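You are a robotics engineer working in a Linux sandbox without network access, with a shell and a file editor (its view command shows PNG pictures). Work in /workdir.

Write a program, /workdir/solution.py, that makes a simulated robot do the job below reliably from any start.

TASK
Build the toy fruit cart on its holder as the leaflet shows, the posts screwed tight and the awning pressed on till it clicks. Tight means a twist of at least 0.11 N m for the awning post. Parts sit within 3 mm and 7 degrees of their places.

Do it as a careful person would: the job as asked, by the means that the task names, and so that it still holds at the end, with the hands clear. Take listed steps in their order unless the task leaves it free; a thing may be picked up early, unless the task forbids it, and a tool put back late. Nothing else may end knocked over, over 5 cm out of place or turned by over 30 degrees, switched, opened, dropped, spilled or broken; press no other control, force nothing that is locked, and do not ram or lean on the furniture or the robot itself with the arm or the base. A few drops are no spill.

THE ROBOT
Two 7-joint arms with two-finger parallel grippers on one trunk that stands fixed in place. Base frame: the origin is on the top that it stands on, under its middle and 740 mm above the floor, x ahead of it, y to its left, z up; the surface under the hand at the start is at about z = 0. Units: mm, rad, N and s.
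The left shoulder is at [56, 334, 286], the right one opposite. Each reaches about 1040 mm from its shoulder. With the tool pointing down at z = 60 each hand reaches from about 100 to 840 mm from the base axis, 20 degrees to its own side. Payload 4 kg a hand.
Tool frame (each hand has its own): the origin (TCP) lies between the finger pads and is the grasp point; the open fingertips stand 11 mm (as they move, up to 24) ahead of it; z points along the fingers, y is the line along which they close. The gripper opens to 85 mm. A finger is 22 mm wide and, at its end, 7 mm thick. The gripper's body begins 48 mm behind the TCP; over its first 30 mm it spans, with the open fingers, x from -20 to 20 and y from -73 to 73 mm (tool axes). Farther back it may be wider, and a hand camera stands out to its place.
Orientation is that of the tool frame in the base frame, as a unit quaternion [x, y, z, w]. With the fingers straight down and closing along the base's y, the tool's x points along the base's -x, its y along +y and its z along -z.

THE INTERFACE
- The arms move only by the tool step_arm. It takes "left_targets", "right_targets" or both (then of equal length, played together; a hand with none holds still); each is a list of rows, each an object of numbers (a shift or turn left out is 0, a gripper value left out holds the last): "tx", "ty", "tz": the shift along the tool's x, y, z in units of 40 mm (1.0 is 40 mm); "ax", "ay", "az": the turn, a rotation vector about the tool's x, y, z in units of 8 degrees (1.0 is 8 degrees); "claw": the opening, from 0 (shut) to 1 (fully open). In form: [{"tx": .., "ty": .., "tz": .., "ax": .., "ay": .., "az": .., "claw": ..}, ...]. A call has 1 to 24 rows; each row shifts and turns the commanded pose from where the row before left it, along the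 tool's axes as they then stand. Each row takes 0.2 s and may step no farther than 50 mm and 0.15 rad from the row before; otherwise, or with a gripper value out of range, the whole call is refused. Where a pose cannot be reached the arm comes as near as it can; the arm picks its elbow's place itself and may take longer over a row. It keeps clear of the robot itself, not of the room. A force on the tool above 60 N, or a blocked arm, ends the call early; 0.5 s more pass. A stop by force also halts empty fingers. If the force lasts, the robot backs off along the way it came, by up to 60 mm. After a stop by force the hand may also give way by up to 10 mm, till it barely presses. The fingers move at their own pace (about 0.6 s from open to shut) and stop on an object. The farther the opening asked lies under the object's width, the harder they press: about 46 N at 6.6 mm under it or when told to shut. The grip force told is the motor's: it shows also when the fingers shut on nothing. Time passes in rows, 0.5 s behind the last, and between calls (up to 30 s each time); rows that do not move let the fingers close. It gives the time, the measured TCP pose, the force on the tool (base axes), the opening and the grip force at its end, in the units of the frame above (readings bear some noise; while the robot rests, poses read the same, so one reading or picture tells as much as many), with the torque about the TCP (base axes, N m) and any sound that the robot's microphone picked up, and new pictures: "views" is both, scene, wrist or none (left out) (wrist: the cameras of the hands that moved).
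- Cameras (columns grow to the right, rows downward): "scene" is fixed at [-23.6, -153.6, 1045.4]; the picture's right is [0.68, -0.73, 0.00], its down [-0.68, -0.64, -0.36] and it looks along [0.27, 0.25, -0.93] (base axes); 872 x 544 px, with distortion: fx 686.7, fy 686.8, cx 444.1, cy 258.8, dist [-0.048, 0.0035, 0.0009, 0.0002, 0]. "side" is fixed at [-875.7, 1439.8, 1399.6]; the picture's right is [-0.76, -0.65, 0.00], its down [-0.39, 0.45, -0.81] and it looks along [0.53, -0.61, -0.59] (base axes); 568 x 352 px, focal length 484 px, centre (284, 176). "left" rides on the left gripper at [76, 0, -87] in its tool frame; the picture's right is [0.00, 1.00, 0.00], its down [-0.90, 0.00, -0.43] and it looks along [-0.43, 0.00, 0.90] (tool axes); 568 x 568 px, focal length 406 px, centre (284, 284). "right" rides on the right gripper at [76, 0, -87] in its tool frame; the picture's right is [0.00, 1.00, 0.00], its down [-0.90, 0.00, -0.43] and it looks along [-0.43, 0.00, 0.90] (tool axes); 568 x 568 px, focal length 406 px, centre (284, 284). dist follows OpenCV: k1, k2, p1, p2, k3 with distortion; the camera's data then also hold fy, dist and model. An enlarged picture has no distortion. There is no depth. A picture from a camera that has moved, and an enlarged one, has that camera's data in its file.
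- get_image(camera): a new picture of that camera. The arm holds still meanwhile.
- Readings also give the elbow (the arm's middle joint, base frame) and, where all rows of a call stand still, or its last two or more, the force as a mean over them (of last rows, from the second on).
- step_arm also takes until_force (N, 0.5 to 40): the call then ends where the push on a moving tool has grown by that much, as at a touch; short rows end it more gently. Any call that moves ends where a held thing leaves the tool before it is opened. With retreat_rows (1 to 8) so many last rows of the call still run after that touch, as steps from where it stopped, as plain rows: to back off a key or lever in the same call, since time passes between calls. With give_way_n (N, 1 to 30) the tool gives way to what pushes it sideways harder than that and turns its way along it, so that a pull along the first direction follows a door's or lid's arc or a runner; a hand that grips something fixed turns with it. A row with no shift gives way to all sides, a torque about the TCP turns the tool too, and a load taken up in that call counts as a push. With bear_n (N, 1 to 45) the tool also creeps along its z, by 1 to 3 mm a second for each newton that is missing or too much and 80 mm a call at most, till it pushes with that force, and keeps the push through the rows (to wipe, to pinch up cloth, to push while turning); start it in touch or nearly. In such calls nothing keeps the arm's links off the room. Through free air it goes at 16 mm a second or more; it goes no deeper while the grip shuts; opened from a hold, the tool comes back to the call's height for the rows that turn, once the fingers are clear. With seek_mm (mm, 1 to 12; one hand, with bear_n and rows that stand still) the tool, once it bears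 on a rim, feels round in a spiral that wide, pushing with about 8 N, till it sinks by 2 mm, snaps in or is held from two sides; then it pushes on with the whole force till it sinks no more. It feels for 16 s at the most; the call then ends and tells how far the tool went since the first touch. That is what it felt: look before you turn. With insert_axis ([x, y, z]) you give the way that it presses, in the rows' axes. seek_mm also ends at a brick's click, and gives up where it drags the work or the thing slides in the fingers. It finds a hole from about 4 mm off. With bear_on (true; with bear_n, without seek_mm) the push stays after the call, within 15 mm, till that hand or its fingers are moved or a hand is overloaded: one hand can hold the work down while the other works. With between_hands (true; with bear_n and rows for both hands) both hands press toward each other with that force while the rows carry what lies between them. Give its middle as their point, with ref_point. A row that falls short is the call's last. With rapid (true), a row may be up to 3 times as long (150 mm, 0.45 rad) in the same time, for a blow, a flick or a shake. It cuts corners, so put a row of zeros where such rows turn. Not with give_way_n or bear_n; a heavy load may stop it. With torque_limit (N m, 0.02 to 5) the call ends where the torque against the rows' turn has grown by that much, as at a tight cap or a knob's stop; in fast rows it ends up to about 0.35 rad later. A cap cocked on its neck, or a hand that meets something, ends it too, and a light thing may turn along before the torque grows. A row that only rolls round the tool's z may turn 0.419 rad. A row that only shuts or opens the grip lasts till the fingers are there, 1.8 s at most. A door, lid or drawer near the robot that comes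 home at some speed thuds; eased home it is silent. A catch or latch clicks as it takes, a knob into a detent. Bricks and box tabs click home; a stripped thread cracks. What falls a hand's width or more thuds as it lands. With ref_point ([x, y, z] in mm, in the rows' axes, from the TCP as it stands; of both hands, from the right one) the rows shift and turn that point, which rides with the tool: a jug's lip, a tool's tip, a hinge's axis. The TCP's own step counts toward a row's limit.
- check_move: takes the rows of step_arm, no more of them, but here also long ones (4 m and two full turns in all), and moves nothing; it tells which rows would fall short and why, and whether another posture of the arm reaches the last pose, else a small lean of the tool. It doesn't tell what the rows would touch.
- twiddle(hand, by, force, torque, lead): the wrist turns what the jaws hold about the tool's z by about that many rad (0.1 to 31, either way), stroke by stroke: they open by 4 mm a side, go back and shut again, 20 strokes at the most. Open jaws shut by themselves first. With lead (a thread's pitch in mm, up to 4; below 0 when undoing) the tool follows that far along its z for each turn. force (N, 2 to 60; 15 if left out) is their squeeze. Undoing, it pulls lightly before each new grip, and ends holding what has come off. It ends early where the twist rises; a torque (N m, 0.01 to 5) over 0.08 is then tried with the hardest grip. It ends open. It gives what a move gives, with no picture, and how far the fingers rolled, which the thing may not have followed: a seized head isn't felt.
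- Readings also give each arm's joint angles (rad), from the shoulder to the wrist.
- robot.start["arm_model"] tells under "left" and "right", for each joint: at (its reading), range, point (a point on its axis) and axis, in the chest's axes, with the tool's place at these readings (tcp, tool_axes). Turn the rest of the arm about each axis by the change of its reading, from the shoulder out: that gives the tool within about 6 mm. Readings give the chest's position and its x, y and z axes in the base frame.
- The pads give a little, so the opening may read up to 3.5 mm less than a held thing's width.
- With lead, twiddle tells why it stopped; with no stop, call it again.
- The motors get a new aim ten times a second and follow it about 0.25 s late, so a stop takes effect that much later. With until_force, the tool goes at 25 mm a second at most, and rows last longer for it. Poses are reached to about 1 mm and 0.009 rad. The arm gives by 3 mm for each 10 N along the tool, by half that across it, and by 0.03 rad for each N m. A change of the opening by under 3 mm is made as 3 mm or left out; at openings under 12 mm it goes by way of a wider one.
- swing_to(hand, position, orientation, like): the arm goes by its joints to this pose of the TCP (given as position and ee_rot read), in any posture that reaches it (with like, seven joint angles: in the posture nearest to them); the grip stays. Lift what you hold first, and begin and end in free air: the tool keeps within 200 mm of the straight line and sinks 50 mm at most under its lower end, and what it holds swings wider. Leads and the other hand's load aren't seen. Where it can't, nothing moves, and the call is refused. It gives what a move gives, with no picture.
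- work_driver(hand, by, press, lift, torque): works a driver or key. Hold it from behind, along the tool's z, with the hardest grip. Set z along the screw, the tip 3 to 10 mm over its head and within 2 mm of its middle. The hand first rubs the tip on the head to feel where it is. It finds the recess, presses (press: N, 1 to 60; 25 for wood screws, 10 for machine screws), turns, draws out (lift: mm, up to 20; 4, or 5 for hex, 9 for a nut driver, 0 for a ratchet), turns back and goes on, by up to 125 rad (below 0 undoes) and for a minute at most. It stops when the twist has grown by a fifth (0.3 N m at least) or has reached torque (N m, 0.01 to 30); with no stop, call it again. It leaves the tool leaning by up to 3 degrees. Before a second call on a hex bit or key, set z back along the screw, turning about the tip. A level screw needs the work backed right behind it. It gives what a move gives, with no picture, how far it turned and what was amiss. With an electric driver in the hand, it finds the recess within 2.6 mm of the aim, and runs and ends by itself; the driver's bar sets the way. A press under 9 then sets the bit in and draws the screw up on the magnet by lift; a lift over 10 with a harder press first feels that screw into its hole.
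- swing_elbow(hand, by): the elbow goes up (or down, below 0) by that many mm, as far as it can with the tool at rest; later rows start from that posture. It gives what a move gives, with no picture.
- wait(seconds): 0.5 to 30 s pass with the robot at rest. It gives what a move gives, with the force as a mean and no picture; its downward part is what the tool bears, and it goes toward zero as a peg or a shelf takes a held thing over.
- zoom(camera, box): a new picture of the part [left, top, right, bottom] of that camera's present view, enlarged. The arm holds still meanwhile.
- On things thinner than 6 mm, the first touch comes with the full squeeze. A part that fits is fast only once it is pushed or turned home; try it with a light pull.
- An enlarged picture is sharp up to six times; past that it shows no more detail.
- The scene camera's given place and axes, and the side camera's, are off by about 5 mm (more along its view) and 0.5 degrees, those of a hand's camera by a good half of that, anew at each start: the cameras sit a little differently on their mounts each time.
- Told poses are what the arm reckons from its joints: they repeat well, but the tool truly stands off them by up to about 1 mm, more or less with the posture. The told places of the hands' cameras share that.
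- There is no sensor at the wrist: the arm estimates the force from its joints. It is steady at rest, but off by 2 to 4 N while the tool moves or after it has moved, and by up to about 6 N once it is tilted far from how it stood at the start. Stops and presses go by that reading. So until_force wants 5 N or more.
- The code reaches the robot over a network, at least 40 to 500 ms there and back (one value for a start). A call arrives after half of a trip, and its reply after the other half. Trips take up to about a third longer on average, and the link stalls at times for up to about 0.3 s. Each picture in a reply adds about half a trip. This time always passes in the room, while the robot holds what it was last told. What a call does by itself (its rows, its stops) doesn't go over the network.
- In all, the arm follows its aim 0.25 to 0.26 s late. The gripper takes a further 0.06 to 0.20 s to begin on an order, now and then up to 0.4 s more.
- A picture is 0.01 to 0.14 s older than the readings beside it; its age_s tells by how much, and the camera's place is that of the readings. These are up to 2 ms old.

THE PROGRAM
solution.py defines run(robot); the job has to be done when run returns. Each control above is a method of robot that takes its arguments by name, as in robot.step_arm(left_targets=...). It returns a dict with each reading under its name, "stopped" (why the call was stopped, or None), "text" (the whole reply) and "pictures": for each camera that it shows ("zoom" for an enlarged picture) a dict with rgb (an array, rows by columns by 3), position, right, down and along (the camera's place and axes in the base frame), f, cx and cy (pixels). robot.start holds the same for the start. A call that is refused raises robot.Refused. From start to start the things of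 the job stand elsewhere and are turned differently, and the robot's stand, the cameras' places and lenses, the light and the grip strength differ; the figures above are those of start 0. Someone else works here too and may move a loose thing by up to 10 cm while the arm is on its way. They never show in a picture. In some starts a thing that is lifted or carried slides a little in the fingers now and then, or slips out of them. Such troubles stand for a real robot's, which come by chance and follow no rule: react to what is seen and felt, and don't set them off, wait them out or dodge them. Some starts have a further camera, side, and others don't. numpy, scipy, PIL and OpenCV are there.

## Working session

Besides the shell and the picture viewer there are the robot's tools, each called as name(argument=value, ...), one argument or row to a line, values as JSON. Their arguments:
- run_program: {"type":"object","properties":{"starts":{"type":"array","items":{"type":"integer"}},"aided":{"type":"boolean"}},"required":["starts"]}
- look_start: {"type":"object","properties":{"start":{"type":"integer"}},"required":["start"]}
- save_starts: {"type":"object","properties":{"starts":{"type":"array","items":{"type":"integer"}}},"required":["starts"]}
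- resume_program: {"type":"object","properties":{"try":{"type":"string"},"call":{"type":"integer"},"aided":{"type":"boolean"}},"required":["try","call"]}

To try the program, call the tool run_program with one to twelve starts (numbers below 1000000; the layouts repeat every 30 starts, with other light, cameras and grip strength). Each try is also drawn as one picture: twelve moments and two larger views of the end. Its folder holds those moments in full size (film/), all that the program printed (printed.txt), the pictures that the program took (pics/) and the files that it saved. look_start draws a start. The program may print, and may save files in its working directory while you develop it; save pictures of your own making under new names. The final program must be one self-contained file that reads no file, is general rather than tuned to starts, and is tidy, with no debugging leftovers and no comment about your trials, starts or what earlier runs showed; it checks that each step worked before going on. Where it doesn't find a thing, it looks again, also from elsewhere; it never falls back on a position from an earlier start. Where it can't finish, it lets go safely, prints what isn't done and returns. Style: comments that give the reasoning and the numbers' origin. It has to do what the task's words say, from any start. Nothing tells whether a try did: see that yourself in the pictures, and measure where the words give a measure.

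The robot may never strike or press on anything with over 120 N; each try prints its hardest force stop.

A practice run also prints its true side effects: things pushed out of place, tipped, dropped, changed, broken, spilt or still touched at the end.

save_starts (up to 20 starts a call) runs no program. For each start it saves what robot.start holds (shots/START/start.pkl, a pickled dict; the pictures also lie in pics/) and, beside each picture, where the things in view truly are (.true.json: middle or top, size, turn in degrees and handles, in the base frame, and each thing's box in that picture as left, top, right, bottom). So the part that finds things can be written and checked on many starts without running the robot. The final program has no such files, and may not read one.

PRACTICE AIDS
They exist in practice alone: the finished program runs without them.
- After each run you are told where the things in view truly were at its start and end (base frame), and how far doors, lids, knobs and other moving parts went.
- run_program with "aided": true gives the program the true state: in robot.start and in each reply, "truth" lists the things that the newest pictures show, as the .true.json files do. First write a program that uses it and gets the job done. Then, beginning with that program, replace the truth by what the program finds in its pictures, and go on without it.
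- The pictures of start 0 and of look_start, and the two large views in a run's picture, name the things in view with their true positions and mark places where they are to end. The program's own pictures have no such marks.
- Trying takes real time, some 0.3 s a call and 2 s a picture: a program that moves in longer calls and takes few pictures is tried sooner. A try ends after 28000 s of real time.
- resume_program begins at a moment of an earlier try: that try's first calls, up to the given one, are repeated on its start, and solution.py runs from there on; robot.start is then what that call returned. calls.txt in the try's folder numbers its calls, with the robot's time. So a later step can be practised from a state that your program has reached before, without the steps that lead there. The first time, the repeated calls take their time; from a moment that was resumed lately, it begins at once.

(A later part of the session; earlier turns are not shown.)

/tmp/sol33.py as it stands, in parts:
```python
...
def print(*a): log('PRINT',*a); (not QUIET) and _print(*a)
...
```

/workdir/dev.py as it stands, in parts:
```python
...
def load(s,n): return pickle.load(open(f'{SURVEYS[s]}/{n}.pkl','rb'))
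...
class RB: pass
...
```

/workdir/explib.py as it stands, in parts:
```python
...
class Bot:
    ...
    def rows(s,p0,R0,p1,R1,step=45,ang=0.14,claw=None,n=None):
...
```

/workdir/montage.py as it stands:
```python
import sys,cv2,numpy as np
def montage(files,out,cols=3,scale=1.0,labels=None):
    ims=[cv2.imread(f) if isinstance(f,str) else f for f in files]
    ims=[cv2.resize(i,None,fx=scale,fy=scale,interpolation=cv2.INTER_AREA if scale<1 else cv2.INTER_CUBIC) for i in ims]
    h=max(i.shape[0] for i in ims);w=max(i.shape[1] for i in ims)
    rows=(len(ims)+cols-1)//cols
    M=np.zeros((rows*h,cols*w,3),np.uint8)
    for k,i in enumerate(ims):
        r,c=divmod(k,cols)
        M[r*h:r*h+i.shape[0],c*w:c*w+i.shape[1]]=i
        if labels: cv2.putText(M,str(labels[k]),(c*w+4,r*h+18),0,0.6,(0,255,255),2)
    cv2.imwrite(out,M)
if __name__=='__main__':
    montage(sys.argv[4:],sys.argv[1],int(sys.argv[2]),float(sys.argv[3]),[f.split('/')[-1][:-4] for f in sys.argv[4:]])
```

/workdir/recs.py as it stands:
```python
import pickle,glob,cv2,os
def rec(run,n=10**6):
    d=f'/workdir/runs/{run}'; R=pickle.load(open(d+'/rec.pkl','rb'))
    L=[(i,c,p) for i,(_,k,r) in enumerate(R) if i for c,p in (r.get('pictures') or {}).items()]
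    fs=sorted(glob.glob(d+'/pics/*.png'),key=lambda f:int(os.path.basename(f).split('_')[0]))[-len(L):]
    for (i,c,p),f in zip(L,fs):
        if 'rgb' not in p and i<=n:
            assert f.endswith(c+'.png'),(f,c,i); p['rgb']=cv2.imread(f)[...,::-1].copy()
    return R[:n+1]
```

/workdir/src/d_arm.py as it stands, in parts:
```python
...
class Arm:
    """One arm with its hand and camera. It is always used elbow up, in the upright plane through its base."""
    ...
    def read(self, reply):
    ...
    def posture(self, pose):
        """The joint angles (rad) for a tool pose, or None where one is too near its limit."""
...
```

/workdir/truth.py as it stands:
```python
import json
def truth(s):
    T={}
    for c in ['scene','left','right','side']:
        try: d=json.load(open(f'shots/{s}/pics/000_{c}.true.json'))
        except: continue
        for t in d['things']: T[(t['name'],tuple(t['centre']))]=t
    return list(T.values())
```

```bash
cd /workdir && cat > q9.py <<'E'
from dev import *
rb=RB()
for run in sorted(glob.glob('runs/03[2348]*/rec.pkl')):
    R=pickle.load(open(run,'rb'))
    if R[0][2]['clock']>0: continue
    rb.start=R[0][2]; arms=[Arm(rb,h) for h in('left','right')]; rows=[]
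    for i,(n,a,r) in enumerate(R):
        for arm in arms:
            if i>20 and n=='step_arm' and arm.name+'_targets' in a:
                arm.read(r); q=arm.posture(arm.pose)
                if q is None: continue
                b=-arm.side*q[0]; e=arm.shoulder+arm.upper*np.array([math.sin(q[1])*math.cos(b),math.sin(q[1])*math.sin(b),math.cos(q[1])])
                E=np.array(r[arm.name+'_elbow']); rows.append((i,norm(E-e),e[2]-E[2],E[2],r[arm.name+'_joint angles'][2]))
    A=np.array(rows); k=A[:,1].argmax()
    print(run[5:-8],'drift p50/p90/max',np.percentile(A[:,1],[50,90,100]).round(),'at',int(A[k,0]),'sag',A[:,2].max().round(),'minz',A[:,3].min(),'q3',np.abs(A[:,4]).max())
E
python3 q9.py
```

```text
032_start2 drift p50/p90/max [ 64.  78. 158.] at 40 sag 41.0 minz 365.0 q3 2.323
032_start7 drift p50/p90/max [ 73. 190. 295.] at 508 sag 162.0 minz 359.1 q3 1.543
033_start12 drift p50/p90/max [ 54. 117. 141.] at 147 sag 45.0 minz 444.8 q3 0.937
033_start14 drift p50/p90/max [ 59. 132. 288.] at 57 sag 139.0 minz 467.1 q3 1.463
033_start15 drift p50/p90/max [ 28. 105. 378.] at 453 sag 163.0 minz 427.8 q3 1.379
033_start16 drift p50/p90/max [ 67. 142. 267.] at 265 sag 95.0 minz 456.1 q3 1.759
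033_start17 drift p50/p90/max [ 37. 147. 244.] at 108 sag 93.0 minz 462.0 q3 1.3
033_start19 drift p50/p90/max [ 45. 146. 484.] at 399 sag 305.0 minz 399.0 q3 2.627
033_start21 drift p50/p90/max [ 60. 161. 182.] at 93 sag 68.0 minz 449.9 q3 1.272
033_start22 drift p50/p90/max [ 45. 118. 429.] at 188 sag 339.0 minz 298.0 q3 2.304
034_start45 drift p50/p90/max [ 44. 167. 190.] at 176 sag 69.0 minz 446.0 q3 1.384
034_start49 drift p50/p90/max [ 48. 125. 282.] at 47 sag 89.0 minz 474.3 q3 1.084
034_start53 drift p50/p90/max [ 40.  98. 220.] at 183 sag 86.0 minz 500.0 q3 1.133
034_start54 drift p50/p90/max [29. 61. 67.] at 45 sag 8.0 minz 674.1 q3 0.763
034_start55 drift p50/p90/max [ 52. 122. 220.] at 132 sag 71.0 minz 441.9 q3 1.393
034_start56 drift p50/p90/max [ 60. 171. 367.] at 58 sag 204.0 minz 434.8 q3 1.852
034_start58 drift p50/p90/max [ 67. 176. 329.] at 267 sag 174.0 minz 461.1 q3 1.552
034_start59 drift p50/p90/max [ 44. 110. 228.] at 69 sag 86.0 minz 489.0 q3 1.271
038_start211 drift p50/p90/max [ 36. 110. 137.] at 48 sag 34.0 minz 467.9 q3 1.087
038_start213 drift p50/p90/max [ 30. 141. 161.] at 93 sag 43.0 minz 486.0 q3 1.251
038_start220 drift p50/p90/max [ 41. 133. 245.] at 155 sag 82.0 minz 468.1 q3 1.567
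038_start223 drift p50/p90/max [ 61. 231. 278.] at 63 sag 236.0 minz 299.8 q3 2.171
038_start228 drift p50/p90/max [ 43. 151. 288.] at 46 sag 107.0 minz 422.9 q3 1.71
038_start230 drift p50/p90/max [ 49. 119. 197.] at 132 sag 66.0 minz 489.1 q3 1.421
038_start237 drift p50/p90/max [ 47. 122. 513.] at 242 sag 389.0 minz 298.0 q3 2.15
038_start45 drift p50/p90/max [ 41. 153. 174.] at 49 sag 67.0 minz 447.1 q3 1.138
038_start53 drift p50/p90/max [ 36.  90. 111.] at 46 sag 24.0 minz 499.0 q3 0.84
038_start54 drift p50/p90/max [ 40. 122. 140.] at 252 sag 31.0 minz 479.0 q3 1.038
```

```bash
cd /workdir && wc -l src/*.py && cat src/a_base.py src/b_models.py
```

```text
   212 src/a_base.py
   137 src/b_models.py
   526 src/c_vision.py
   151 src/d_arm.py
   131 src/e_world.py
   228 src/f_plan.py
   580 src/g_job.py
  1965 total
import math
from functools import cached_property, lru_cache
from itertools import cycle, product
from typing import NamedTuple

import cv2
import numpy as np
from numpy.linalg import inv, norm
from scipy.spatial import ConvexHull, cKDTree
from scipy.spatial.transform import Rotation


# ---------------------------------------------------------------- poses
# A pose is a 4 x 4 matrix. Lengths are in mm, angles in degrees unless a name says otherwise.

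def shift(x=0.0, y=0.0, z=0.0):
    pose = np.eye(4)
    pose[:3, 3] = x, y, z
    return pose


def turn(x=0.0, y=0.0, z=0.0):
    """The rotation with this rotation vector."""
    pose = np.eye(4)
    pose[:3, :3] = cv2.Rodrigues(np.radians([x, y, z]))[0]
    return pose


def twist(six):
    return shift(*six[:3]) @ turn(*six[3:])


def untwist(pose):
    return np.r_[pose[:3, 3], Rotation.from_matrix(pose[:3, :3]).as_rotvec(degrees=True)]


def lifted(pose, by):
    return shift(z=by) @ pose


def distance(a, b):
    """How far apart two poses are, in mm and in degrees."""
    return norm(a[:3, 3] - b[:3, 3]), norm(untwist(inv(a) @ b)[3:])


def carry(pose, points):
    return np.asarray(points, float) @ pose[:3, :3].T + pose[:3, 3]


def unit(vectors):
    return vectors / np.maximum(norm(vectors, axis=-1, keepdims=True), 1e-9)


def heading(pose):
    return math.degrees(math.atan2(pose[1, 0], pose[0, 0]))


def angle_between(a, b):
    return math.degrees(math.acos(np.clip(np.dot(unit(np.asarray(a)), unit(np.asarray(b))), -1, 1)))


def tilt(pose):
    return angle_between(pose[:3, 2], (0, 0, 1))


DOWN = turn(y=180)      # the tool's fingers straight down, closing along the base's y


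def over(x, y, z, yaw):
    """The tool's pose at this place, with the fingers down."""
    return shift(x, y, z) @ turn(z=yaw) @ DOWN


# ---------------------------------------------------------------- solids

class Solid:
    """A convex solid of one paint, less some convex holes."""

    def __init__(self, points, paint=None, holes=()):
        self.hull = ConvexHull(points)
        self.corners = self.hull.points[self.hull.vertices]
        self.planes = np.unique(self.hull.equations.round(5), axis=0)
        self.middle = (self.corners.min(0) + self.corners.max(0)) / 2
        self.radius = norm(self.corners - self.middle, axis=1).max()
        self.paint = paint
        self.holes = [Solid(hole) for hole in holes]

    def edges(self, spacing):
        """Points along the edges, each as a row: place, direction, and the normals of its two faces."""
        hull, rows = self.hull, []
        normals = hull.equations[:, :3]
        for face, (corners, neighbours) in enumerate(zip(hull.simplices, hull.neighbors)):
            for k, other in enumerate(neighbours):
                if other > face and normals[face] @ normals[other] < 0.9999:
                    a, b = hull.points[np.delete(corners, k)]
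                    count = max(1, round(norm(b - a) / spacing))
                    rest = np.r_[unit(b - a), normals[face], normals[other]]
                    rows += [np.r_[a + (b - a) * (i + 0.5) / count, rest] for i in range(count)]
        return rows + [row for hole in self.holes for row in hole.edges(spacing)]

    def span(self, eye, rays, swell=0.0):
        """How far along each ray it enters and leaves the solid, and the faces there."""
        normals = self.planes[:, :3]
        slope = rays @ normals.T
        slope[np.abs(slope) < 1e-9] = 1e-9
        far = (swell - normals @ eye - self.planes[:, 3]) / slope
        entering, leaving = np.where(slope < 0, far, -np.inf), np.where(slope > 0, far, np.inf)
        return entering.max(1), leaving.min(1), normals[entering.argmax(1)], normals[leaving.argmin(1)]

    def gap(self, points):
        """A lower bound of each point's distance from the solid; below 0 inside."""
        return (points @ self.planes[:, :3].T + self.planes[:, 3]).max(1)


class Shape:
    """A rigid thing made of solids."""

    def __init__(self, *solids, spacing=6):
        self.solids, self.spacing = solids, spacing
        self.corners = np.vstack([solid.corners for solid in solids])
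        self.middle = (self.corners.min(0) + self.corners.max(0)) / 2
        self.radius = norm(self.corners - self.middle, axis=1).max()

    @cached_property
    def edges(self):
        return np.array([row for solid in self.solids for row in solid.edges(self.spacing)])

    @cached_property
    def skin(self):
        """Corners and edge points, thinned out, for telling distances."""
        points = np.vstack([self.corners, self.edges[:, :3]])
        return points[np.unique((points / max(3, self.spacing)).round(), axis=0, return_index=True)[1]]

    def cast(self, eye, rays, swell=0.0):
        """What unit rays from the eye meet first: distance (inf for nothing), normal and paint."""
        far = np.full(len(rays), np.inf)
        normal, paint = np.zeros((len(rays), 3)), np.full(len(rays), "", "U8")
        for solid in self.solids:
            to = solid.middle - eye
            near = np.flatnonzero(to @ to - (rays @ to) ** 2 < (solid.radius + 2 * swell + 0.1) ** 2)
            if not len(near):
                continue
            enter, leave, face, _ = solid.span(eye, rays[near], swell)
            for hole in solid.holes:
                start, end, _, wall = hole.span(eye, rays[near], 0.02 + swell)
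                inside = (start <= enter) & (enter < end)
                enter, face = np.where(inside, end, enter), np.where(inside[:, None], -wall, face)
            first = (enter < leave) & (enter > 0) & (enter < far[near])
            hit = near[first]
            far[hit], normal[hit], paint[hit] = enter[first], face[first], solid.paint or ""
        return far, normal, paint

    def gap(self, points, within=40.0):
        """The least distance of any of the points from the shape, up to `within`."""
        least = within
        points = points[norm(points - self.middle, axis=1) < self.radius + within]
        for solid in self.solids:
            near = points[norm(points - solid.middle, axis=1) < solid.radius + least]
            if len(near):
                least = min(least, solid.gap(near).min())
        return least


def joined(members):
    """One shape made of some (shape, pose)."""
    return Shape(*[Solid(carry(pose, solid.corners), solid.paint, [carry(pose, hole.corners) for hole in solid.holes])
                   for shape, pose in members for solid in shape.solids], spacing=members[0][0].spacing)


def bottom(shape, pose):
    return carry(pose, shape.corners)[:, 2].min()


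def clearance(these, those, within=30.0):
    """The least distance between two lists of (shape, pose), up to `within`; below 0 where they overlap."""
    for a, pose_a in these:
        for b, pose_b in those:
            if norm(carry(pose_a, a.middle) - carry(pose_b, b.middle)) < a.radius + b.radius + within:
                within = a.gap(carry(inv(pose_a) @ pose_b, b.skin), within)
                within = b.gap(carry(inv(pose_b) @ pose_a, a.skin), within)
                if within < -5:
                    return within
    return within


def block(x, y, z, corner=0.0):
    """Corner points of a box with rounded upright edges. A single number stands for -it to +it."""
    (x0, x1), (y0, y1), z = [sorted(v) if np.ndim(v) else (-v, v) for v in (x, y, z)]
    arc = np.radians(np.linspace(0, 90, 5 if corner else 1))
    return np.array([(cx - sx * corner * (1 - math.cos(a)), cy - sy * corner * (1 - math.sin(a)), h)
                     for cx, sx in ((x0, -1), (x1, 1)) for cy, sy in ((y0, -1), (y1, 1))
                     for a in arc for h in z])


def turned(profile, at=(0, 0, 0), sides=24):
    """Corner points of an upright body of revolution with this profile of (radius, height)."""
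    around = np.linspace(0, 2 * np.pi, sides, endpoint=False)
    return np.array([(r * math.cos(a), r * math.sin(a), h) for r, h in profile for a in around]) + at


def rod(radius, z0, z1, x=0.0, chamfer=0.0):
    profile = [(radius, z0), (radius, z1 - chamfer), (radius - chamfer, z1)]
    return turned(profile, (x, 0, 0))


def ball(radius, at):
    return turned([(radius * math.cos(a), radius * math.sin(a)) for a in np.radians(np.arange(-80, 81, 20))], at, 18)


def extruded(outline, axis, ends):
    """Corner points of a prism along this axis (0 or 1) with an outline of (other axis, height)."""
    return np.array([(end, a, h) if axis == 0 else (a, end, h) for a, h in outline for end in ends], float)
# ---------------------------------------------------------------- the kit
# Sizes were fitted to close-up pictures of the parts; as the edges are bevelled, heights come out
# up to a millimetre short. Each part's frame has x along the cart (the handle end is at -x) and
# z up from its underside; a wheel set's is in the middle of its axle.

BOTH = (-1, 1)


def holder_shape():
    return Shape(Solid(block(99.6, 21.6, (0, 4)), "grey"), Solid(block(119.6, 10.6, (0, 4)), "grey"),
                 *[Solid(block((s * 11.2, s * 36.8), 19.8, (4, 15.6)), "grey") for s in BOTH],
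                 Solid(rod(3.1, 15.6, 25, -24), "steel"), Solid(rod(2.1, 15.6, 25, 24), "steel"),
                 *[Solid(rod(4.1, 4, 6.6, s * 111.1, 1), "steel") for s in BOTH], spacing=2.5)


def chassis_shape():
    def wall(ends):
        notches = [extruded([(x - wide, 20.5), (x + wide, 20.5), (x + 4.1, low), (x - 4.1, low)], 1, ends)
                   for x in (-50, 50) for wide, low in ((5.9, 17.4), (4.1, 10.5))]
        return Solid(block(84.9, ends, (4.3, 20.5)), "blue", notches)

    return Shape(Solid(block(93.1, 29, (0, 4.3), 4.1), "blue", [rod(4.6, 0, 4.3, -24), rod(3.6, 0, 4.3, 24)]),
                 wall((25.3, 28.8)), wall((-25.3, -28.8)),
                 Solid(rod(8, 4.3, 20.8, 80), "blue"), Solid(block((-84.5, -75.5), 4.5, (4.3, 20.8)), "blue"),
                 *[Solid(rod(3.9, 20.8, 40.6, s * 80, 1), "steel") for s in BOTH], spacing=2.5)


def wheel_shape():
    def across(profile, paint, sides=24):
        return Solid(carry(turn(x=90), turned(profile, sides=sides)), paint)

    tyre = [(22.9, 31), (24.9, 33), (24.9, 39.1), (22.9, 41.1)]
    return Shape(across([(6.2, -19.3), (6.2, 19.3)], "red"), across([(2.9, -31), (2.9, 31)], "steel"),
                 *[across([(r, s * h) for r, h in tyre], "red", 36) for s in BOTH],
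                 *[across([(20.2, s * 41.1), (20.2, s * 41.3)], "spokes", 36) for s in BOTH], spacing=2)


def handle_shape():
    return Shape(Solid(block(10.9, 10.9, (0, 14.8), 4), "yellow", [block(4.9, 4.9, (0, 14.8))]),
                 Solid(block((-51.1, -10.9), 5.45, (0, 11.3)), "yellow"),
                 Solid(block((-77, -51.1), 22, (0, 11.3), 8), "yellow", [block((-70, -58), 15, (0, 11.3))]),
                 spacing=1.5)


def deck_shape():
    pockets = [block((x - 20.8, x + 20.8), 22.8, (4.2, 9)) for x in (-44, 0, 44)]
    return Shape(Solid(block(92.9, 29, (0, 4.2), 4), "white", [rod(4.6, 0, 4.2, s * 80) for s in BOTH]),
                 Solid(block(67.9, 26, (4.2, 9)), "white", pockets), spacing=2.5)


def post_shape():
    return Shape(Solid(rod(10.8, 0, 16.6), "yellow"), Solid(rod(8, 16.6, 98.8), "yellow"),
                 Solid(rod(3.8, 98.8, 108.8, 0, 0.7), "yellow"), spacing=2)


def punnet_shape(fruit):
    return Shape(Solid(block(19.9, 22, (0, 7), 1), "crate"), Solid(block(20.4, 22.4, (7, 18), 1), "crate"),
                 *[Solid(ball(8.6, (a * 9.25, b * 10, 21.5)), fruit) for a in BOTH for b in BOTH], spacing=1.5)


def awning_shape():
    solids = [Solid(block(92.9, 11.9, (14.3, 20.8)), "red", [rod(4.5, 14.3, 20.8, s * 79.9) for s in BOTH]),
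              Solid(block(34.9, 9.9, (20.8, 34.4), 3), "red", [block(15.5, 2.9, (20.8, 34.4))])]
    cuts = np.linspace(-92.9, 92.9, 10)
    for s in BOTH:
        slope = [(s * 11.9, 20.8), (s * 45, 6.8), (s * 45, 3.8), (s * 11.9, 17.8)]
        for k in range(9):
            paint = "white" if k % 2 else "red"
            solids += [Solid(extruded(slope, 0, cuts[k:k + 2]), paint),
                       Solid(block(cuts[k:k + 2], (s * 42.5, s * 45), (0, 5.8)), paint)]
    return Shape(*solids, spacing=2.5)


def sign_shape():
    return Shape(Solid(carry(turn(x=90), block(28.8, (13.9, 41.1), 2.5, 5.2)), "cream"),
                 Solid(block(15, 2.5, (0, 13.9)), "cream"), spacing=1.5)


def wheel_rest_shape():
    cheeks = [Solid(block((x - 5.3, x + 5.3), 11, (4, 30)), "tan") for x in (-48, -22.5, 22.5, 48)]
    beds = [Solid(block((x - 7.5, x + 7.5), 11, (4, 19.5)), "tan") for x in (-35.2, 35.2)]
    return Shape(Solid(block(65, 27, (0, 4), 3), "tan"), *cheeks, *beds, spacing=3)


def sign_rest_shape():
    return Shape(Solid(block(30, 22, (0, 14), 3), "tan", [block(16, 3.2, (4, 14))]), spacing=2)


def leaflet_shape():
    """The printed board, and behind it the room that its prop takes up."""
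    return Shape(Solid(extruded([(-96, 0), (-94, 0), (38, 264), (36, 265)], 0, (-210, 210)), "print"),
                 Solid(extruded([(-92, 0), (97, 0), (38, 260)], 0, (-209, 209))), spacing=8)


def carton_shape():
    return Shape(Solid(block(120, 65, (0, 110)), "card"), spacing=8)


SHAPES = {"holder": holder_shape(), "chassis": chassis_shape(), "wheels": wheel_shape(), "handle": handle_shape(),
          "deck": deck_shape(), "post": post_shape(), "awning": awning_shape(), "sign": sign_shape(),
          "purple": punnet_shape("purple"), "orange": punnet_shape("orange"), "green": punnet_shape("green"),
          "wheel rest": wheel_rest_shape(), "sign rest": sign_rest_shape(),
          "leaflet": leaflet_shape(), "carton": carton_shape()}


# ---------------------------------------------------------------- the gripper

def tip_reach(opening):
    """How far the fingertips stand ahead of the TCP: they swing on links 57 mm long."""
    return math.sqrt(57 ** 2 - (opening / 2 - 6.5) ** 2) - 33


@lru_cache(maxsize=None)
def finger_shape(opening):
    """Both fingers in the tool frame: pad, the bone behind it, and the linkage."""
    tip, half, solids = tip_reach(opening), opening / 2, []
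    for s in BOTH:
        linkage = np.r_[block(16, (s * (half + 1), s * (half + 33)), (tip - 48, tip - 37)),
                        block(20, (s * 6, s * 72), (-88, -62))]
        solids += [Solid(block(11, (s * half, s * (half + 7)), (tip - 38, tip))),
                   Solid(block(8, (s * (half + 7), s * (half + 14)), (tip - 40, tip - 6))), Solid(linkage)]
    return Shape(*solids, spacing=3)


# Palm, wrist, the box on its back, the camera with its bracket, and the wrist's own camera housing.
HAND_BODY = Shape(Solid(np.r_[block(20, 24, (-48, -50)), block(20, 42, (-75, -98))]), Solid(rod(39, -330, -98)),
                  Solid(block((-57, -30), 17, (-122, -83))), Solid(block((63, 101), 15, (-118, -83))),
                  Solid(block((35, 70), 8, (-126, -103))), Solid(block((30, 83), 46, (-175, -133))), spacing=10)

# The robot's mast: its foot, the bracket on it, and the pole that leans back.
MAST = Shape(Solid(rod(50, 0, 75)), Solid(block((-115, 62), 28, (75, 112))),
             Solid(np.r_[turned([(22, 110)], (-3, 0, 0)), turned([(22, 760)], (-155, 0, 0))]), spacing=10)

# An arm's base with its shoulder; and the upper arm, which stands upright while that arm is parked.
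COLUMN = Shape(Solid(rod(48, 0, 190), "white"),
               Solid(turned([(48, 190), (72, 240), (72, 335), (58, 400)]), "white"), spacing=10)
PARKED_ARM = Shape(Solid(rod(70, 380, 760)), spacing=15)
```

```bash
cd /workdir && cat src/d_arm.py src/e_world.py
```

```text
# ---------------------------------------------------------------- an arm

class Trouble(Exception):
    """A step went otherwise than planned. It may be tried again."""


def camera_of(picture):
    camera = shift(*picture["position"])
    camera[:3, :3] = Rotation.from_matrix(np.c_[picture["right"], picture["down"], picture["along"]]).as_matrix()
    return camera


class Arm:
    """One arm with its hand and camera. It is always used elbow up, in the upright plane through its base."""

    def __init__(self, robot, name):
        self.robot, self.name, self.side = robot, name, 1 if name == "left" else -1
        model = robot.start["arm_model"][name]
        joints = np.array(model["point"])
        self.shoulder = np.r_[joints[0, :2], joints[1, 2]] + robot.start["chest position"]
        self.upper, self.fore = norm(joints[3] - joints[1]), norm(joints[5] - joints[3])
        self.hand = norm(model["tcp"] - joints[5])
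        self.limits = np.array(model["range"])
        self.ready = over(320, self.side * 190, 380, self.side * 90)    # in free air: the leaflet is 265 mm tall
        self.correction = np.eye(4)     # from the camera's told place to its true one
        self.held = None                # the thing in the fingers
        self.grip = None                # its pose in the tool frame
        self.held_width = 0.0
        self.read(robot.start)
        self.aim = self.pose            # where the motors' present orders take the tool, on average

    def read(self, reply):
        self.pose = shift(*reply[self.name + "_position"])
        self.pose[:3, :3] = Rotation.from_quat(reply[self.name + "_ee_rot"]).as_matrix()
        self.opening = float(reply[self.name + "_gripper_width"])
        self.force = np.array(reply[self.name + "_contact_force"])
        if self.held:
            self.held.pose = self.pose @ self.grip
        return reply

    def parts(self, pose, opening=None):
        """(shape, pose) of all that moves with the tool."""
        fingers = finger_shape(round(float(np.clip(self.opening if opening is None else opening, 0, 85))))
        return [(fingers, pose), (HAND_BODY, pose)] + ([(self.held.shape, pose @ self.grip)] if self.held else [])

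    # -- reach

    def posture(self, pose):
        """The joint angles (rad) for a tool pose, or None where one is too near its limit."""
        wrist = pose[:3, 3] - self.hand * pose[:3, 2] - self.shoulder
        bearing = math.atan2(wrist[1], wrist[0])
        cosine = (wrist @ wrist - self.upper ** 2 - self.fore ** 2) / (2 * self.upper * self.fore)
        if not -1 < cosine < math.cos(0.36):        # an arm that is all but straight is clumsy
            return None
        elbow = math.acos(cosine)
        shoulder = (math.atan2(norm(wrist[:2]), wrist[2])
                    - math.atan2(self.fore * math.sin(elbow), self.upper + self.fore * cosine))
        forearm = turn(z=math.degrees(bearing)) @ turn(y=math.degrees(shoulder + elbow))
        swivel, bend, roll = Rotation.from_matrix(forearm[:3, :3].T @ pose[:3, :3]).as_euler("ZYZ")
        angles = np.array([-self.side * bearing, shoulder, 0, elbow, self.side * swivel, bend,
                           self.side * roll % (2 * math.pi) - math.pi])
        margin = np.array([0.1, 0.1, 0, 0.06, 0.1, 0.08, 0.14])
        inside = np.all((angles > self.limits[:, 0] + margin) & (angles < self.limits[:, 1] - margin))
        return angles if inside and bend > 0.2 and abs(swivel) < 1.5 else None

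    def reaches(self, *poses):
        return all(self.posture(pose) is not None for pose in poses)

    def polar(self, pose):
        """The wrist's bearing, radius and height from the shoulder, and the tool's lean (2) and roll.

        Straight lines in these keep the wrist off the base and the last joint off its stop."""
        wrist = pose[:3, 3] - self.hand * pose[:3, 2] - self.shoulder
        bearing = math.degrees(math.atan2(wrist[1], wrist[0]))
        local = turn(z=-bearing) @ pose
        lean = unit(np.cross((0, 0, -1), local[:3, 2])) * angle_between((0, 0, -1), local[:3, 2])
        roll = heading(turn(*-lean) @ local @ inv(DOWN)) % 360
        return np.array([bearing, norm(wrist[:2]), wrist[2], lean[0], lean[1], roll])

    def from_polar(self, polar):
        bearing, radius, height, lean_x, lean_y, roll = polar
        return (shift(*self.shoulder) @ turn(z=bearing) @ shift(radius, 0, height) @ turn(lean_x, lean_y)
                @ turn(z=roll) @ DOWN @ shift(z=self.hand))

    def raised(self, pose, z):
        """The pose with its TCP at this height, drawn in where the arm is too short for that."""
        polar = self.polar(lifted(pose, z - pose[2, 3]))
        polar[1] = min(polar[1], math.sqrt(max((self.upper + self.fore - 17) ** 2 - polar[2] ** 2, 1)))
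        return self.from_polar(polar)

    def arc(self, start, goal):
        """Poses from start to goal, round the arm's base, each a row's length from the last."""
        a, b = self.polar(start), self.polar(goal)
        coarse = [self.from_polar(a + (b - a) * share) for share in np.linspace(0, 1, 9)]
        mm, degrees = 8 * np.max([distance(p, q) for p, q in zip(coarse, coarse[1:])], 0)
        count = math.ceil(max(mm / 36, degrees / 7.5, 1e-3))
        return [self.from_polar(a + (b - a) * (k + 1) / count) for k in range(count)]

    # -- moves

    def play(self, poses, opening=None, look=False, **options):
        """Moves through the poses, a row each."""
        rows = [dict(zip(("tx", "ty", "tz", "ax", "ay", "az"),
                         (untwist(inv(a) @ b) / (40, 40, 40, 8, 8, 8)).tolist()))
                for a, b in zip([self.aim] + poses, poses)]
        if opening is not None:
            rows[0]["claw"] = float(np.clip(opening / 85, 0, 1))
        if look:
            rows += [{"tx": 0.0}]       # lets the arm come to rest, as the picture is older than the readings
        while True:
            some, rows = rows[:24], rows[24:]
            reply = self.read(self.robot.step_arm(**{self.name + "_targets": some}, **options,
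                                                  views="wrist" if look and not rows else "none"))
            if reply["stopped"] or not rows:
                break
        # Rows are relative, so that errors would add up. But the joints stick, which scatters each
        # single reading by 0.3 mm: after a short move only a part of the miss is believed.
        missed = reply["stopped"] or distance(poses[-1], self.pose)[0] > 2.5
        trust = 1.0 if missed else 0.8 if distance(self.aim, poses[-1])[0] > 50 else 0.4
        self.aim = poses[-1] @ twist(trust * untwist(inv(poses[-1]) @ self.pose))
        return reply

    def line(self, goal, step=20.0, **options):
        """Moves straight to the goal, in rows of at most `step` mm."""
        mm, degrees = distance(self.aim, goal)
        count, way = math.ceil(max(mm / step, degrees / 4, 1e-3)), untwist(inv(self.aim) @ goal)
        return self.play([self.aim @ twist(way * (k + 1) / count) for k in range(count)], **options)

    def rise(self, by, step=20.0, **options):
        return self.line(lifted(self.aim, by), step, **options)

    def open_to(self, opening):
        return self.play([self.aim], opening)

    def order(self, control, **arguments):
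        """Uses one of the robot's own moves."""
        reply = self.read(control(hand=self.name, **arguments))
        self.aim = self.pose
        return reply

    def swing(self, goal):
        """Goes by the joints, which also brings the elbow back into the arm's plane."""
        self.order(self.robot.swing_to, position=goal[:3, 3].tolist(), like=self.posture(goal).tolist(),
                   orientation=Rotation.from_matrix(goal[:3, :3]).as_quat().tolist())

    def view(self, reply=None):
        """The hand's picture from this reply, or else a new one."""
        if not reply or self.name not in (reply.get("pictures") or {}):
            reply = self.robot.get_image(camera=self.name)
        picture = reply["pictures"][self.name]
        return View(picture, camera_of(picture) @ self.correction, self.parts(self.pose)[:1])
# ---------------------------------------------------------------- what is where

# The things to find, in the order of the search: how many there are, and after how many degrees each looks the same.
# Large and plain things come first, as they hide or mimic the others.
INVENTORY = {"awning": (1, 180), "chassis": (1, 180), "wheels": (2, 180), "post": (2, 15), "handle": (1, 360),
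             "purple": (1, 180), "orange": (1, 180), "green": (1, 180), "deck": (1, 180), "holder": (1, 180),
             "sign": (1, 180), "carton": (1, 180), "wheel rest": (1, 180), "sign rest": (1, 180)}
SCENERY = ("carton", "sign rest", "wheel rest")

# Turns about the upright after which a thing looks nearly the same, but would not fit.
NEAR_TWINS = {"chassis": 180, "purple": 90, "orange": 90, "green": 90}


def standing(name):
    """The pose of a thing that stands the right way up at the origin; the sign stands in its rest."""
    return lifted(resting(SHAPES[name]), 4 * (name == "sign"))


class Thing:
    def __init__(self, name, pose):
        self.name, self.shape, self.pose = name, SHAPES[name], pose
        self.step = None        # the number of the leaflet's step, once it is fitted
        self.lost = False       # it is not where `pose` says, though probably near
        self.failures = []      # the holds that came to nothing where it now lies
        self.laid_at = []       # where it was put down before; if it has to move on, that spot was no good

    @property
    def middle(self):
        return carry(self.pose, self.shape.middle)

    @property
    def top(self):
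        return carry(self.pose, self.shape.corners)[:, 2].max()

    @property
    def on_cart(self):
        return self.step is not None

    def put(self, pose):
        """Round things look the same when rolled. Their frames are kept so that one of their grips lies level."""
        if self.name == "wheels" and abs(pose[2, 1]) < 0.9:
            pose = pose @ turn(y=math.degrees(math.atan2(pose[2, 0], pose[2, 2])))
        if self.name == "post" and tilt(pose) > 3:
            pose = pose @ turn(z=math.degrees(math.atan2(pose[2, 1], pose[2, 0])))
        self.pose, self.lost = pose, False


class World:
    def __init__(self, arms):
        self.things, self.walls = [], []
        self.low, self.high = np.array([-100.0, -750.0]), np.array([800.0, 750.0])      # the table's corners
        self.columns = {arm: shift(*arm.shoulder[:2]) for arm in arms}

    def named(self, name):
        return [thing for thing in self.things if thing.name == name]

    def seen(self, *without):
        """(shape, pose) of what may show in a picture."""
        return ([(thing.shape, thing.pose) for thing in self.things if thing not in without and not thing.lost]
                + [(MAST, np.eye(4))] + [(COLUMN, pose) for pose in self.columns.values()])

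    def obstacles(self, arm, *without):
        parked = [(PARKED_ARM, pose) for other, pose in self.columns.items() if other is not arm]
        return self.seen(arm.held, *without) + parked + self.walls

    def on_table(self, points, margin=0.0):
        return np.all((points[..., :2] > self.low + margin) & (points[..., :2] < self.high - margin), axis=-1)

    def find_table(self, views):
        """The table is the largest patch of its brown. Walls may stand right at its far edge and its ends."""
        xs, ys = np.arange(-300, 1100, 10), np.arange(-1000, 1000, 10)
        points = np.stack(np.meshgrid(xs, ys, [0.0], indexing="ij"), -1)[:, :, 0]
        brown = np.max([view.sample(view.grid_shares @ colours_of("wood") * view.free(()), view.project(points) / 3)
                        for view in views], 0)
        brown = cv2.morphologyEx((brown > 0.6).astype(np.uint8), cv2.MORPH_OPEN, np.ones((3, 3)))
        _, labels = cv2.connectedComponents(brown)
        top = labels == np.bincount(labels[brown > 0]).argmax()
        xs, ys = xs[top.sum(1) > 0.2 * top.sum(1).max()], ys[top.sum(0) > 0.2 * top.sum(0).max()]
        self.fence(np.array([xs[0], ys[0]], float), np.array([xs[-1], ys[-1]], float))
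        self.find_leaflet(views, points, brown)

    def fence(self, low, high):
        self.low, self.high = low, high
        (x0, y0), (x1, y1), up = low, high, (0, 1200)
        self.walls = [(Shape(Solid(points), spacing=400), np.eye(4))
                      for points in (block((x1, x1 + 300), (y0, y1), up), block((x0, x1), (y0 - 300, y0), up),
                                     block((x0, x1), (y1, y1 + 300), up))]

    def find_leaflet(self, views, points, brown):
        """The leaflet is as pale as the walls. But it is a notch in the table's brown, which fringes its foot."""
        probes = np.array(list(product(range(-255, 256, 30), range(-141, 0, 30), [0])))
        under = (np.abs(probes[:, 0]) < 210) & (probes[:, 1] > -96)
        spots, options = points[self.on_table(points, 60) & (brown == 0)], []
        for yaw in range(0, 360, 5):
            cells = (spots[:, None] + carry(turn(z=yaw), probes) - points[0, 0]) / 10 + 0.5
            wood = View.sample(brown.astype(np.float32), cells[..., 1::-1])
            worth = wood[:, ~under].mean(1) - 2 * wood[:, under].mean(1)
            options.append((worth.max(), shift(*spots[worth.argmax()]) @ turn(z=yaw)))
        pose = max(options, key=lambda option: option[0])[1]
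        fit = measure(SHAPES["leaflet"], pose, views, (), (20, 20, 0.01, 0.01, 0.01, 3), (35, 12, 8))
        self.things.append(Thing("leaflet", fit.pose))

    def look_for(self, name, views, count=1, without=(), near=None):
        """Poses at which the views show such a thing standing, the best first. What is known already is left out."""
        shape, others = SHAPES[name], self.seen(*without)
        slack = max(10, shape.radius / 6)

        def allowed(points):
            return self.on_table(points) & (near is None or norm(points[..., :2] - near[:2], axis=-1) < 150 + shape.radius)

        found = []
        search = Search(shape, standing(name), views, [view.free(others) for view in views])
        for pose, ratings in search.best(allowed, count + 3, np.arange(0, INVENTORY[name][1], 15), max(5, shape.radius / 9)):
            view = views[np.argmax(ratings / [view.mm_per_pixel(pose[:3, 3]) for view in views])]
            fit = measure(shape, pose, [view], others, (slack, slack, 0.1, 0.02, 0.02, 8), (1.8 * slack, 4, 2))
            found.append((np.sort(ratings)[-2:].mean() + fit.share, fit.pose))
        poses = []
        for worth, pose in sorted(found, key=lambda entry: -entry[0]):
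            if worth > 0.8 and all(norm((pose - other)[:2, 3]) > 20 for other in poses):
                poses.append(pose)
        return poses[:count]

    def take_stock(self, views):
        """Looks for all that is not known yet. Returns the names of the kit's parts that are still missing."""
        for name, (count, _) in INVENTORY.items():
            missing = count - len(self.named(name))
            for pose in self.look_for(name, views, missing) if missing else ():
                # The carton is nearly the table's colour, and must not be imagined where something else stands.
                if name != "carton" or clearance([(SHAPES[name], pose)], self.seen()) > -5:
                    self.things.append(Thing(name, pose))
        return [name for name, (count, _) in INVENTORY.items() if name not in SCENERY and len(self.named(name)) < count]
```

```bash
cd /workdir && cat src/f_plan.py
```

```text
# ---------------------------------------------------------------- the leaflet's steps

class Step(NamedTuple):
    name: str
    place: np.ndarray   # in the cart's frame, which is that of the chassis
    entry: float        # how far above its place the part first meets the cart
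    guides: tuple       # the parts that it goes into, and is aimed by
    aside: float        # how far to the side the part has to be held for these to show


ON_HOLDER = shift(z=16)
STEPS = [Step("chassis", np.eye(4), 10, ("holder",), 65),
         Step("wheels", shift(-50, 0, 14), 10, ("chassis",), 0),
         Step("wheels", shift(50, 0, 14), 10, ("chassis",), 0),
         Step("handle", shift(-80, 0, 4.5), 36.5, ("chassis",), 35),
         Step("deck", shift(z=21), 20, ("chassis",), 70),
         Step("post", shift(-80, 0, 26), 15, ("chassis", "deck"), 35),
         Step("post", shift(80, 0, 26), 15, ("chassis", "deck"), 35),
         Step("purple", shift(-44, 0, 26), 5, ("deck",), 55),
         Step("orange", shift(0, 0, 26), 5, ("deck",), 55),
         Step("green", shift(44, 0, 26), 5, ("deck",), 55),
         Step("awning", shift(z=111), 10, ("post",), 90),
         Step("sign", shift(z=132), 14, ("awning",), 30)]

FASTENED = ("post", "awning")       # these are turned or pressed home, along the tool's own axis
LIDS = ("deck", "awning")           # these shut the earlier parts in

# Turns about the upright that leave a part as it is, where these are not 0 and 180 degrees.
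SYMMETRY = {"chassis": (0,), "handle": (0,), "post": range(0, 360, 30)}

# The room that the finished cart takes up, down to the table.
CART_ZONE = Shape(Solid(block((-75, 75), 41, (-15, 60))), Solid(block((-158, 122), 29, (-15, 60))))


@lru_cache(maxsize=None)
def guide_shape(names):
    """These parts of the cart as one shape in the cart's frame."""
    members = [(SHAPES[step.name], step.place) for step in STEPS if step.name in names]
    return joined(members or [(SHAPES["holder"], inv(ON_HOLDER))])


# ---------------------------------------------------------------- ways to hold the parts

class Grip(NamedTuple):
    centre: tuple       # between the faces that the pads press on, in the part's frame
    depth: float        # how far the fingertips reach beyond that
    yaw: float          # at 0 the fingers close along the part's y
    width: float
    cost: float = 0.0
    steady: bool = True     # enough to fit the part with; else it serves only to move it


# The fingertips stay above the wheels that flank the deck.
PUNNET_GRIPS = [Grip((0, 0, 12.5), 0, 0, 44), Grip((0, 0, 12.5), 2.5, 90, 40, 10, False)]

# A wheel set is best held by one wheel, as its rest flanks the sleeve. The sign is held by its
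# ends, so that it faces the camera.
GRIPS = {"chassis": [Grip((x, 0, 12), 5, 0, 58, abs(x)) for x in (0, -12, 12, -30, 30)],
         "wheels": [Grip((0, s * 36, 0), -9.5, 0, 10.2) for s in BOTH] + [Grip((0, 0, 0), 6.5, 90, 12, 10)]
         + [Grip((0, s * 36, 0), 9, 90, 50, 30) for s in BOTH],
         "handle": [Grip((x, 0, 5.6), 2.6, 0, 11, abs(x + 35)) for x in (-35, -27)]
         + [Grip((-64, 0, 5.6), 2.6, 0, 44, 25, False), Grip((0, 0, 7.4), 4.4, 0, 21.8, 35, False)],
         "deck": [Grip((x, 0, 2.1), 1.9, 0, 58, abs(x)) for x in (0, -10, 10, -25, 25, -45, 45)]
         + [Grip((x, 0, 2.1), 1.9, 0, 58, 75, False) for x in (-75, 75)],
         "post": [Grip((0, 0, 84), 12, yaw, 16) for yaw in range(0, 180, 30)]
         + [Grip((0, 0, z), depth, 0, 16, 15, False) for z in (60, 35) for depth in (12, 4)],
         "purple": PUNNET_GRIPS, "orange": PUNNET_GRIPS, "green": PUNNET_GRIPS,
         "awning": [Grip((x, 0, 27.6), 4.6, 0, 19.8, abs(x)) for x in (0, -18, 18)],
         "sign": [Grip((0, 0, 25), 7, 90, 57.6)]}

# Besides upright, the ways in which a part that fell over can be laid on the table.
ON_A_SIDE = [turn(x=90), turn(x=-90), turn(y=90), turn(y=-90)]
LYING = {"post": [turn(y=-90)], "sign": ON_A_SIDE[:2], "wheels": ON_A_SIDE[:2],
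         "purple": ON_A_SIDE, "orange": ON_A_SIDE, "green": ON_A_SIDE}

SLANT = 51          # degrees that the hand may lean: a part on its side is righted from +45 to -45
LEANS = [s * lean for lean in (8, 16, 24, 32, 40, 45, 49) for s in BOTH] + [0]
RELEASE = 4.0       # mm that the fingers open to let go: the cart leaves little room


class Hold(NamedTuple):
    """One way to take a thing."""
    arm: Arm
    grip: Grip
    flip: float         # 0 or 180: on which side the camera is
    lean: float         # about the fingers' closing line
    pitch: float        # the same, by as much as the part has fallen over
    opening: float

    def tool(self, pose):
        """The tool's pose for a thing at this pose.

        A leaning pad (22 wide) is raised so that its corner goes no lower on the thing, nor into the table.
        On a part that lies flat only that corner bites, and so it is brought over the grip's centre."""
        grip, lean = self.grip, math.radians(self.lean)
        tips = (pose @ shift(*grip.centre) @ turn(z=grip.yaw) @ turn(y=self.pitch)
                @ shift(z=11 * abs(math.sin(lean)) - grip.depth) @ turn(z=self.flip) @ DOWN
                @ shift(8 * math.sin(2 * lean) * bool(self.pitch)) @ turn(y=self.lean))
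        lowest = tips[2, 3] - 11 * abs(tips[2, 0]) - (grip.width / 2 + 7) * abs(tips[2, 1])
        return lifted(tips, max(0.0, 0.2 - lowest)) @ shift(z=-tip_reach(grip.width))

    def look_height(self, thing, pose):
        """How far above the grasp the fingertips are 25 mm over the thing."""
        tips = carry(self.tool(pose), (0, 0, tip_reach(self.grip.width)))[2]
        return carry(pose, thing.shape.corners)[:, 2].max() + 25 - tips


class Planner:
    """Chooses holds and paths that keep the hand clear of all that the world knows of."""

    def __init__(self, world, arms):
        self.world, self.arms = world, arms

    def room(self, arm, tool, opening, obstacles, heights):
        """The hand's least clearance at these heights above the tool's pose."""
        least = 12.0
        for height in heights:
            pose, fingers = lifted(tool, height), finger_shape(round(opening))
            if not arm.reaches(pose) or bottom(HAND_BODY, pose) < 10 or bottom(fingers, pose) < -0.5:
                return -np.inf
            least = clearance([(fingers, pose), (HAND_BODY, pose)], obstacles, least)
            if least < 0:
                break
        return least

    def holds(self, thing, pose, busy):
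        """All holds in reach with their costs, the cheapest first: upright, and by the arm that is out already."""
        options = []
        for arm, grip, flip, lean in product(self.arms, GRIPS[thing.name], (0, 180), LEANS):
            up = (pose @ turn(z=grip.yaw))[2]
            pitch = math.degrees(math.atan2(up[0], up[2]))
            hold = Hold(arm, grip, flip, lean, pitch if abs(pitch) > 30 else 0, 0)
            tool = hold.tool(pose)
            slant = tilt(tool @ DOWN)
            angles = arm.posture(tool) if slant < SLANT and abs(tool[2, 1]) < 0.5 else None
            if angles is not None:
                cost = grip.cost + 0.6 * (abs(lean) + slant) + 40 * max(0.0, 1.0 - angles[3]) + 8 * (arm is not busy)
                cost += 10 * sum((old.grip == grip) + (old[:3] == hold[:3]) for old in thing.failures)
                options += [(cost + extra, hold._replace(opening=max(grip.width + spare, 14)))
                            for spare, extra in ((14, 0), (8, 8))]
        return sorted(options, key=lambda option: option[0])

    def room_to_take(self, thing, pose, hold):
        tool, top = hold.tool(pose), hold.look_height(thing, pose)
        own = self.room(hold.arm, tool, hold.opening, [(thing.shape, pose)], (0, top / 4))
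        if own < 0:
            return own
        return self.room(hold.arm, tool, hold.opening, self.world.obstacles(hold.arm, thing), (0, top / 2, top))

    def goal_for(self, thing, hold, grip, step, cart):
        """The turn of the part on its place with which it can be fitted as it sits in the tool, or None."""
        if tilt(grip @ DOWN) > (12 if thing.name in FASTENED else SLANT):
            return None
        obstacles, best = self.world.obstacles(hold.arm, thing), (np.inf, None)
        for yaw in SYMMETRY.get(thing.name, (0, 180)):
            pose = cart @ step.place @ turn(z=yaw) @ inv(grip)
            # The camera looks towards the tool's -x: the middle of the cart should lie that way.
            cost = (inv(pose) @ cart)[0, 3] + 0.05 * abs(hold.arm.polar(pose)[5] - 180)
            heights = 0, step.entry, step.entry + 45
            if cost < best[0] and self.room(hold.arm, pose, hold.grip.width + RELEASE, obstacles, heights) > -1:
                best = cost, turn(z=yaw)
        return best[1]

    def best_hold(self, thing, pose, busy, suits):
        """The cheapest hold with room for the fingers for which suits(hold, grip) is true, with its cost."""
        best = np.inf, None
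        for cost, hold in self.holds(thing, pose, busy):
            if cost >= best[0]:
                break
            room = self.room_to_take(thing, pose, hold)
            cost += 5 * max(0.0, 7 - room)
            if room > 1 and cost < best[0] and suits(hold, inv(hold.tool(pose)) @ pose):
                best = cost, hold
        return best

    def route(self, arm, goal, opening):
        """Poses that lead up, round the arm's base and down to the goal with room to spare, or None."""
        obstacles = self.world.obstacles(arm)

        def room(pose):
            return clearance(arm.parts(pose, opening), obstacles, 20)

        def lowest(pose):
            return min(bottom(*part) for part in arm.parts(pose, opening))

        def porch(pose):
            """A pose near this one with free air above it: the mast and the arms' bases overhang the table."""
            need = min(5, room(pose) - 2)
            for reach, bearing in [(0, 0)] + list(product((20, 45, 80), range(0, 360, 45))):
                out = shift(*carry(turn(z=bearing), (reach, 0, 0.4 * reach))) @ pose
                if (arm.reaches(out) and all(room(arm.raised(out, z)) > 12 for z in np.arange(out[2, 3] + 30, 400, 40))
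                        and all(room(step) > need for step in arm.arc(pose, out))):
                    return out
            return pose

        def cruise(start, end):
            # A load goes as low as it can, where a slip does least harm. An empty hand goes over the height of a post.
            floor = 0 if distance(start, end)[0] < 100 else 40 if arm.held else 130
            least = max(pose[2, 3] + floor - lowest(pose) for pose in (start, end))
            usual = least if arm.held and floor else max(least, start[2, 3], end[2, 3])
            levels = sorted(np.r_[np.arange(usual, least, -30), np.arange(usual, 440, 15)], key=lambda z: abs(z - usual))
            ends = room(start) - 2, room(end) - 2
            for margin, z in product((15, 6), levels):
                corners = [start, arm.raised(start, z), arm.raised(end, z), end]
                legs = [arm.arc(a, b) for a, b in zip(corners, corners[1:])]
                needs = min(margin, ends[0]), margin, min(margin, ends[1])
                if (arm.reaches(*legs[1]) and room(corners[1]) > margin
                        and all(room(pose) > need for leg, need in zip(legs, needs) for pose in leg)):
                    return corners
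            return None

        def way(start, end):
            corners = cruise(start, end) or cruise(porch(start), porch(end))
            return corners and [start, *corners, end]

        def in_the_open(pose):
            return arm.from_polar(np.r_[arm.polar(arm.ready)[:5], arm.polar(pose)[5]])

        # Where the hand has no room to roll on its way, it goes out into the open for that.
        corners = way(arm.aim, goal)
        if not corners:
            out, back = way(arm.aim, in_the_open(arm.aim)), way(in_the_open(goal), goal)
            if not (out and back):
                return None
            corners = out + back
        # The arm lags behind its aim; a row at rest keeps it from cutting the corner.
        return [pose for a, b in zip(corners, corners[1:]) if max(distance(a, b)) > 0.5
                for pose in arm.arc(a, b) + [b]] or [goal]
```

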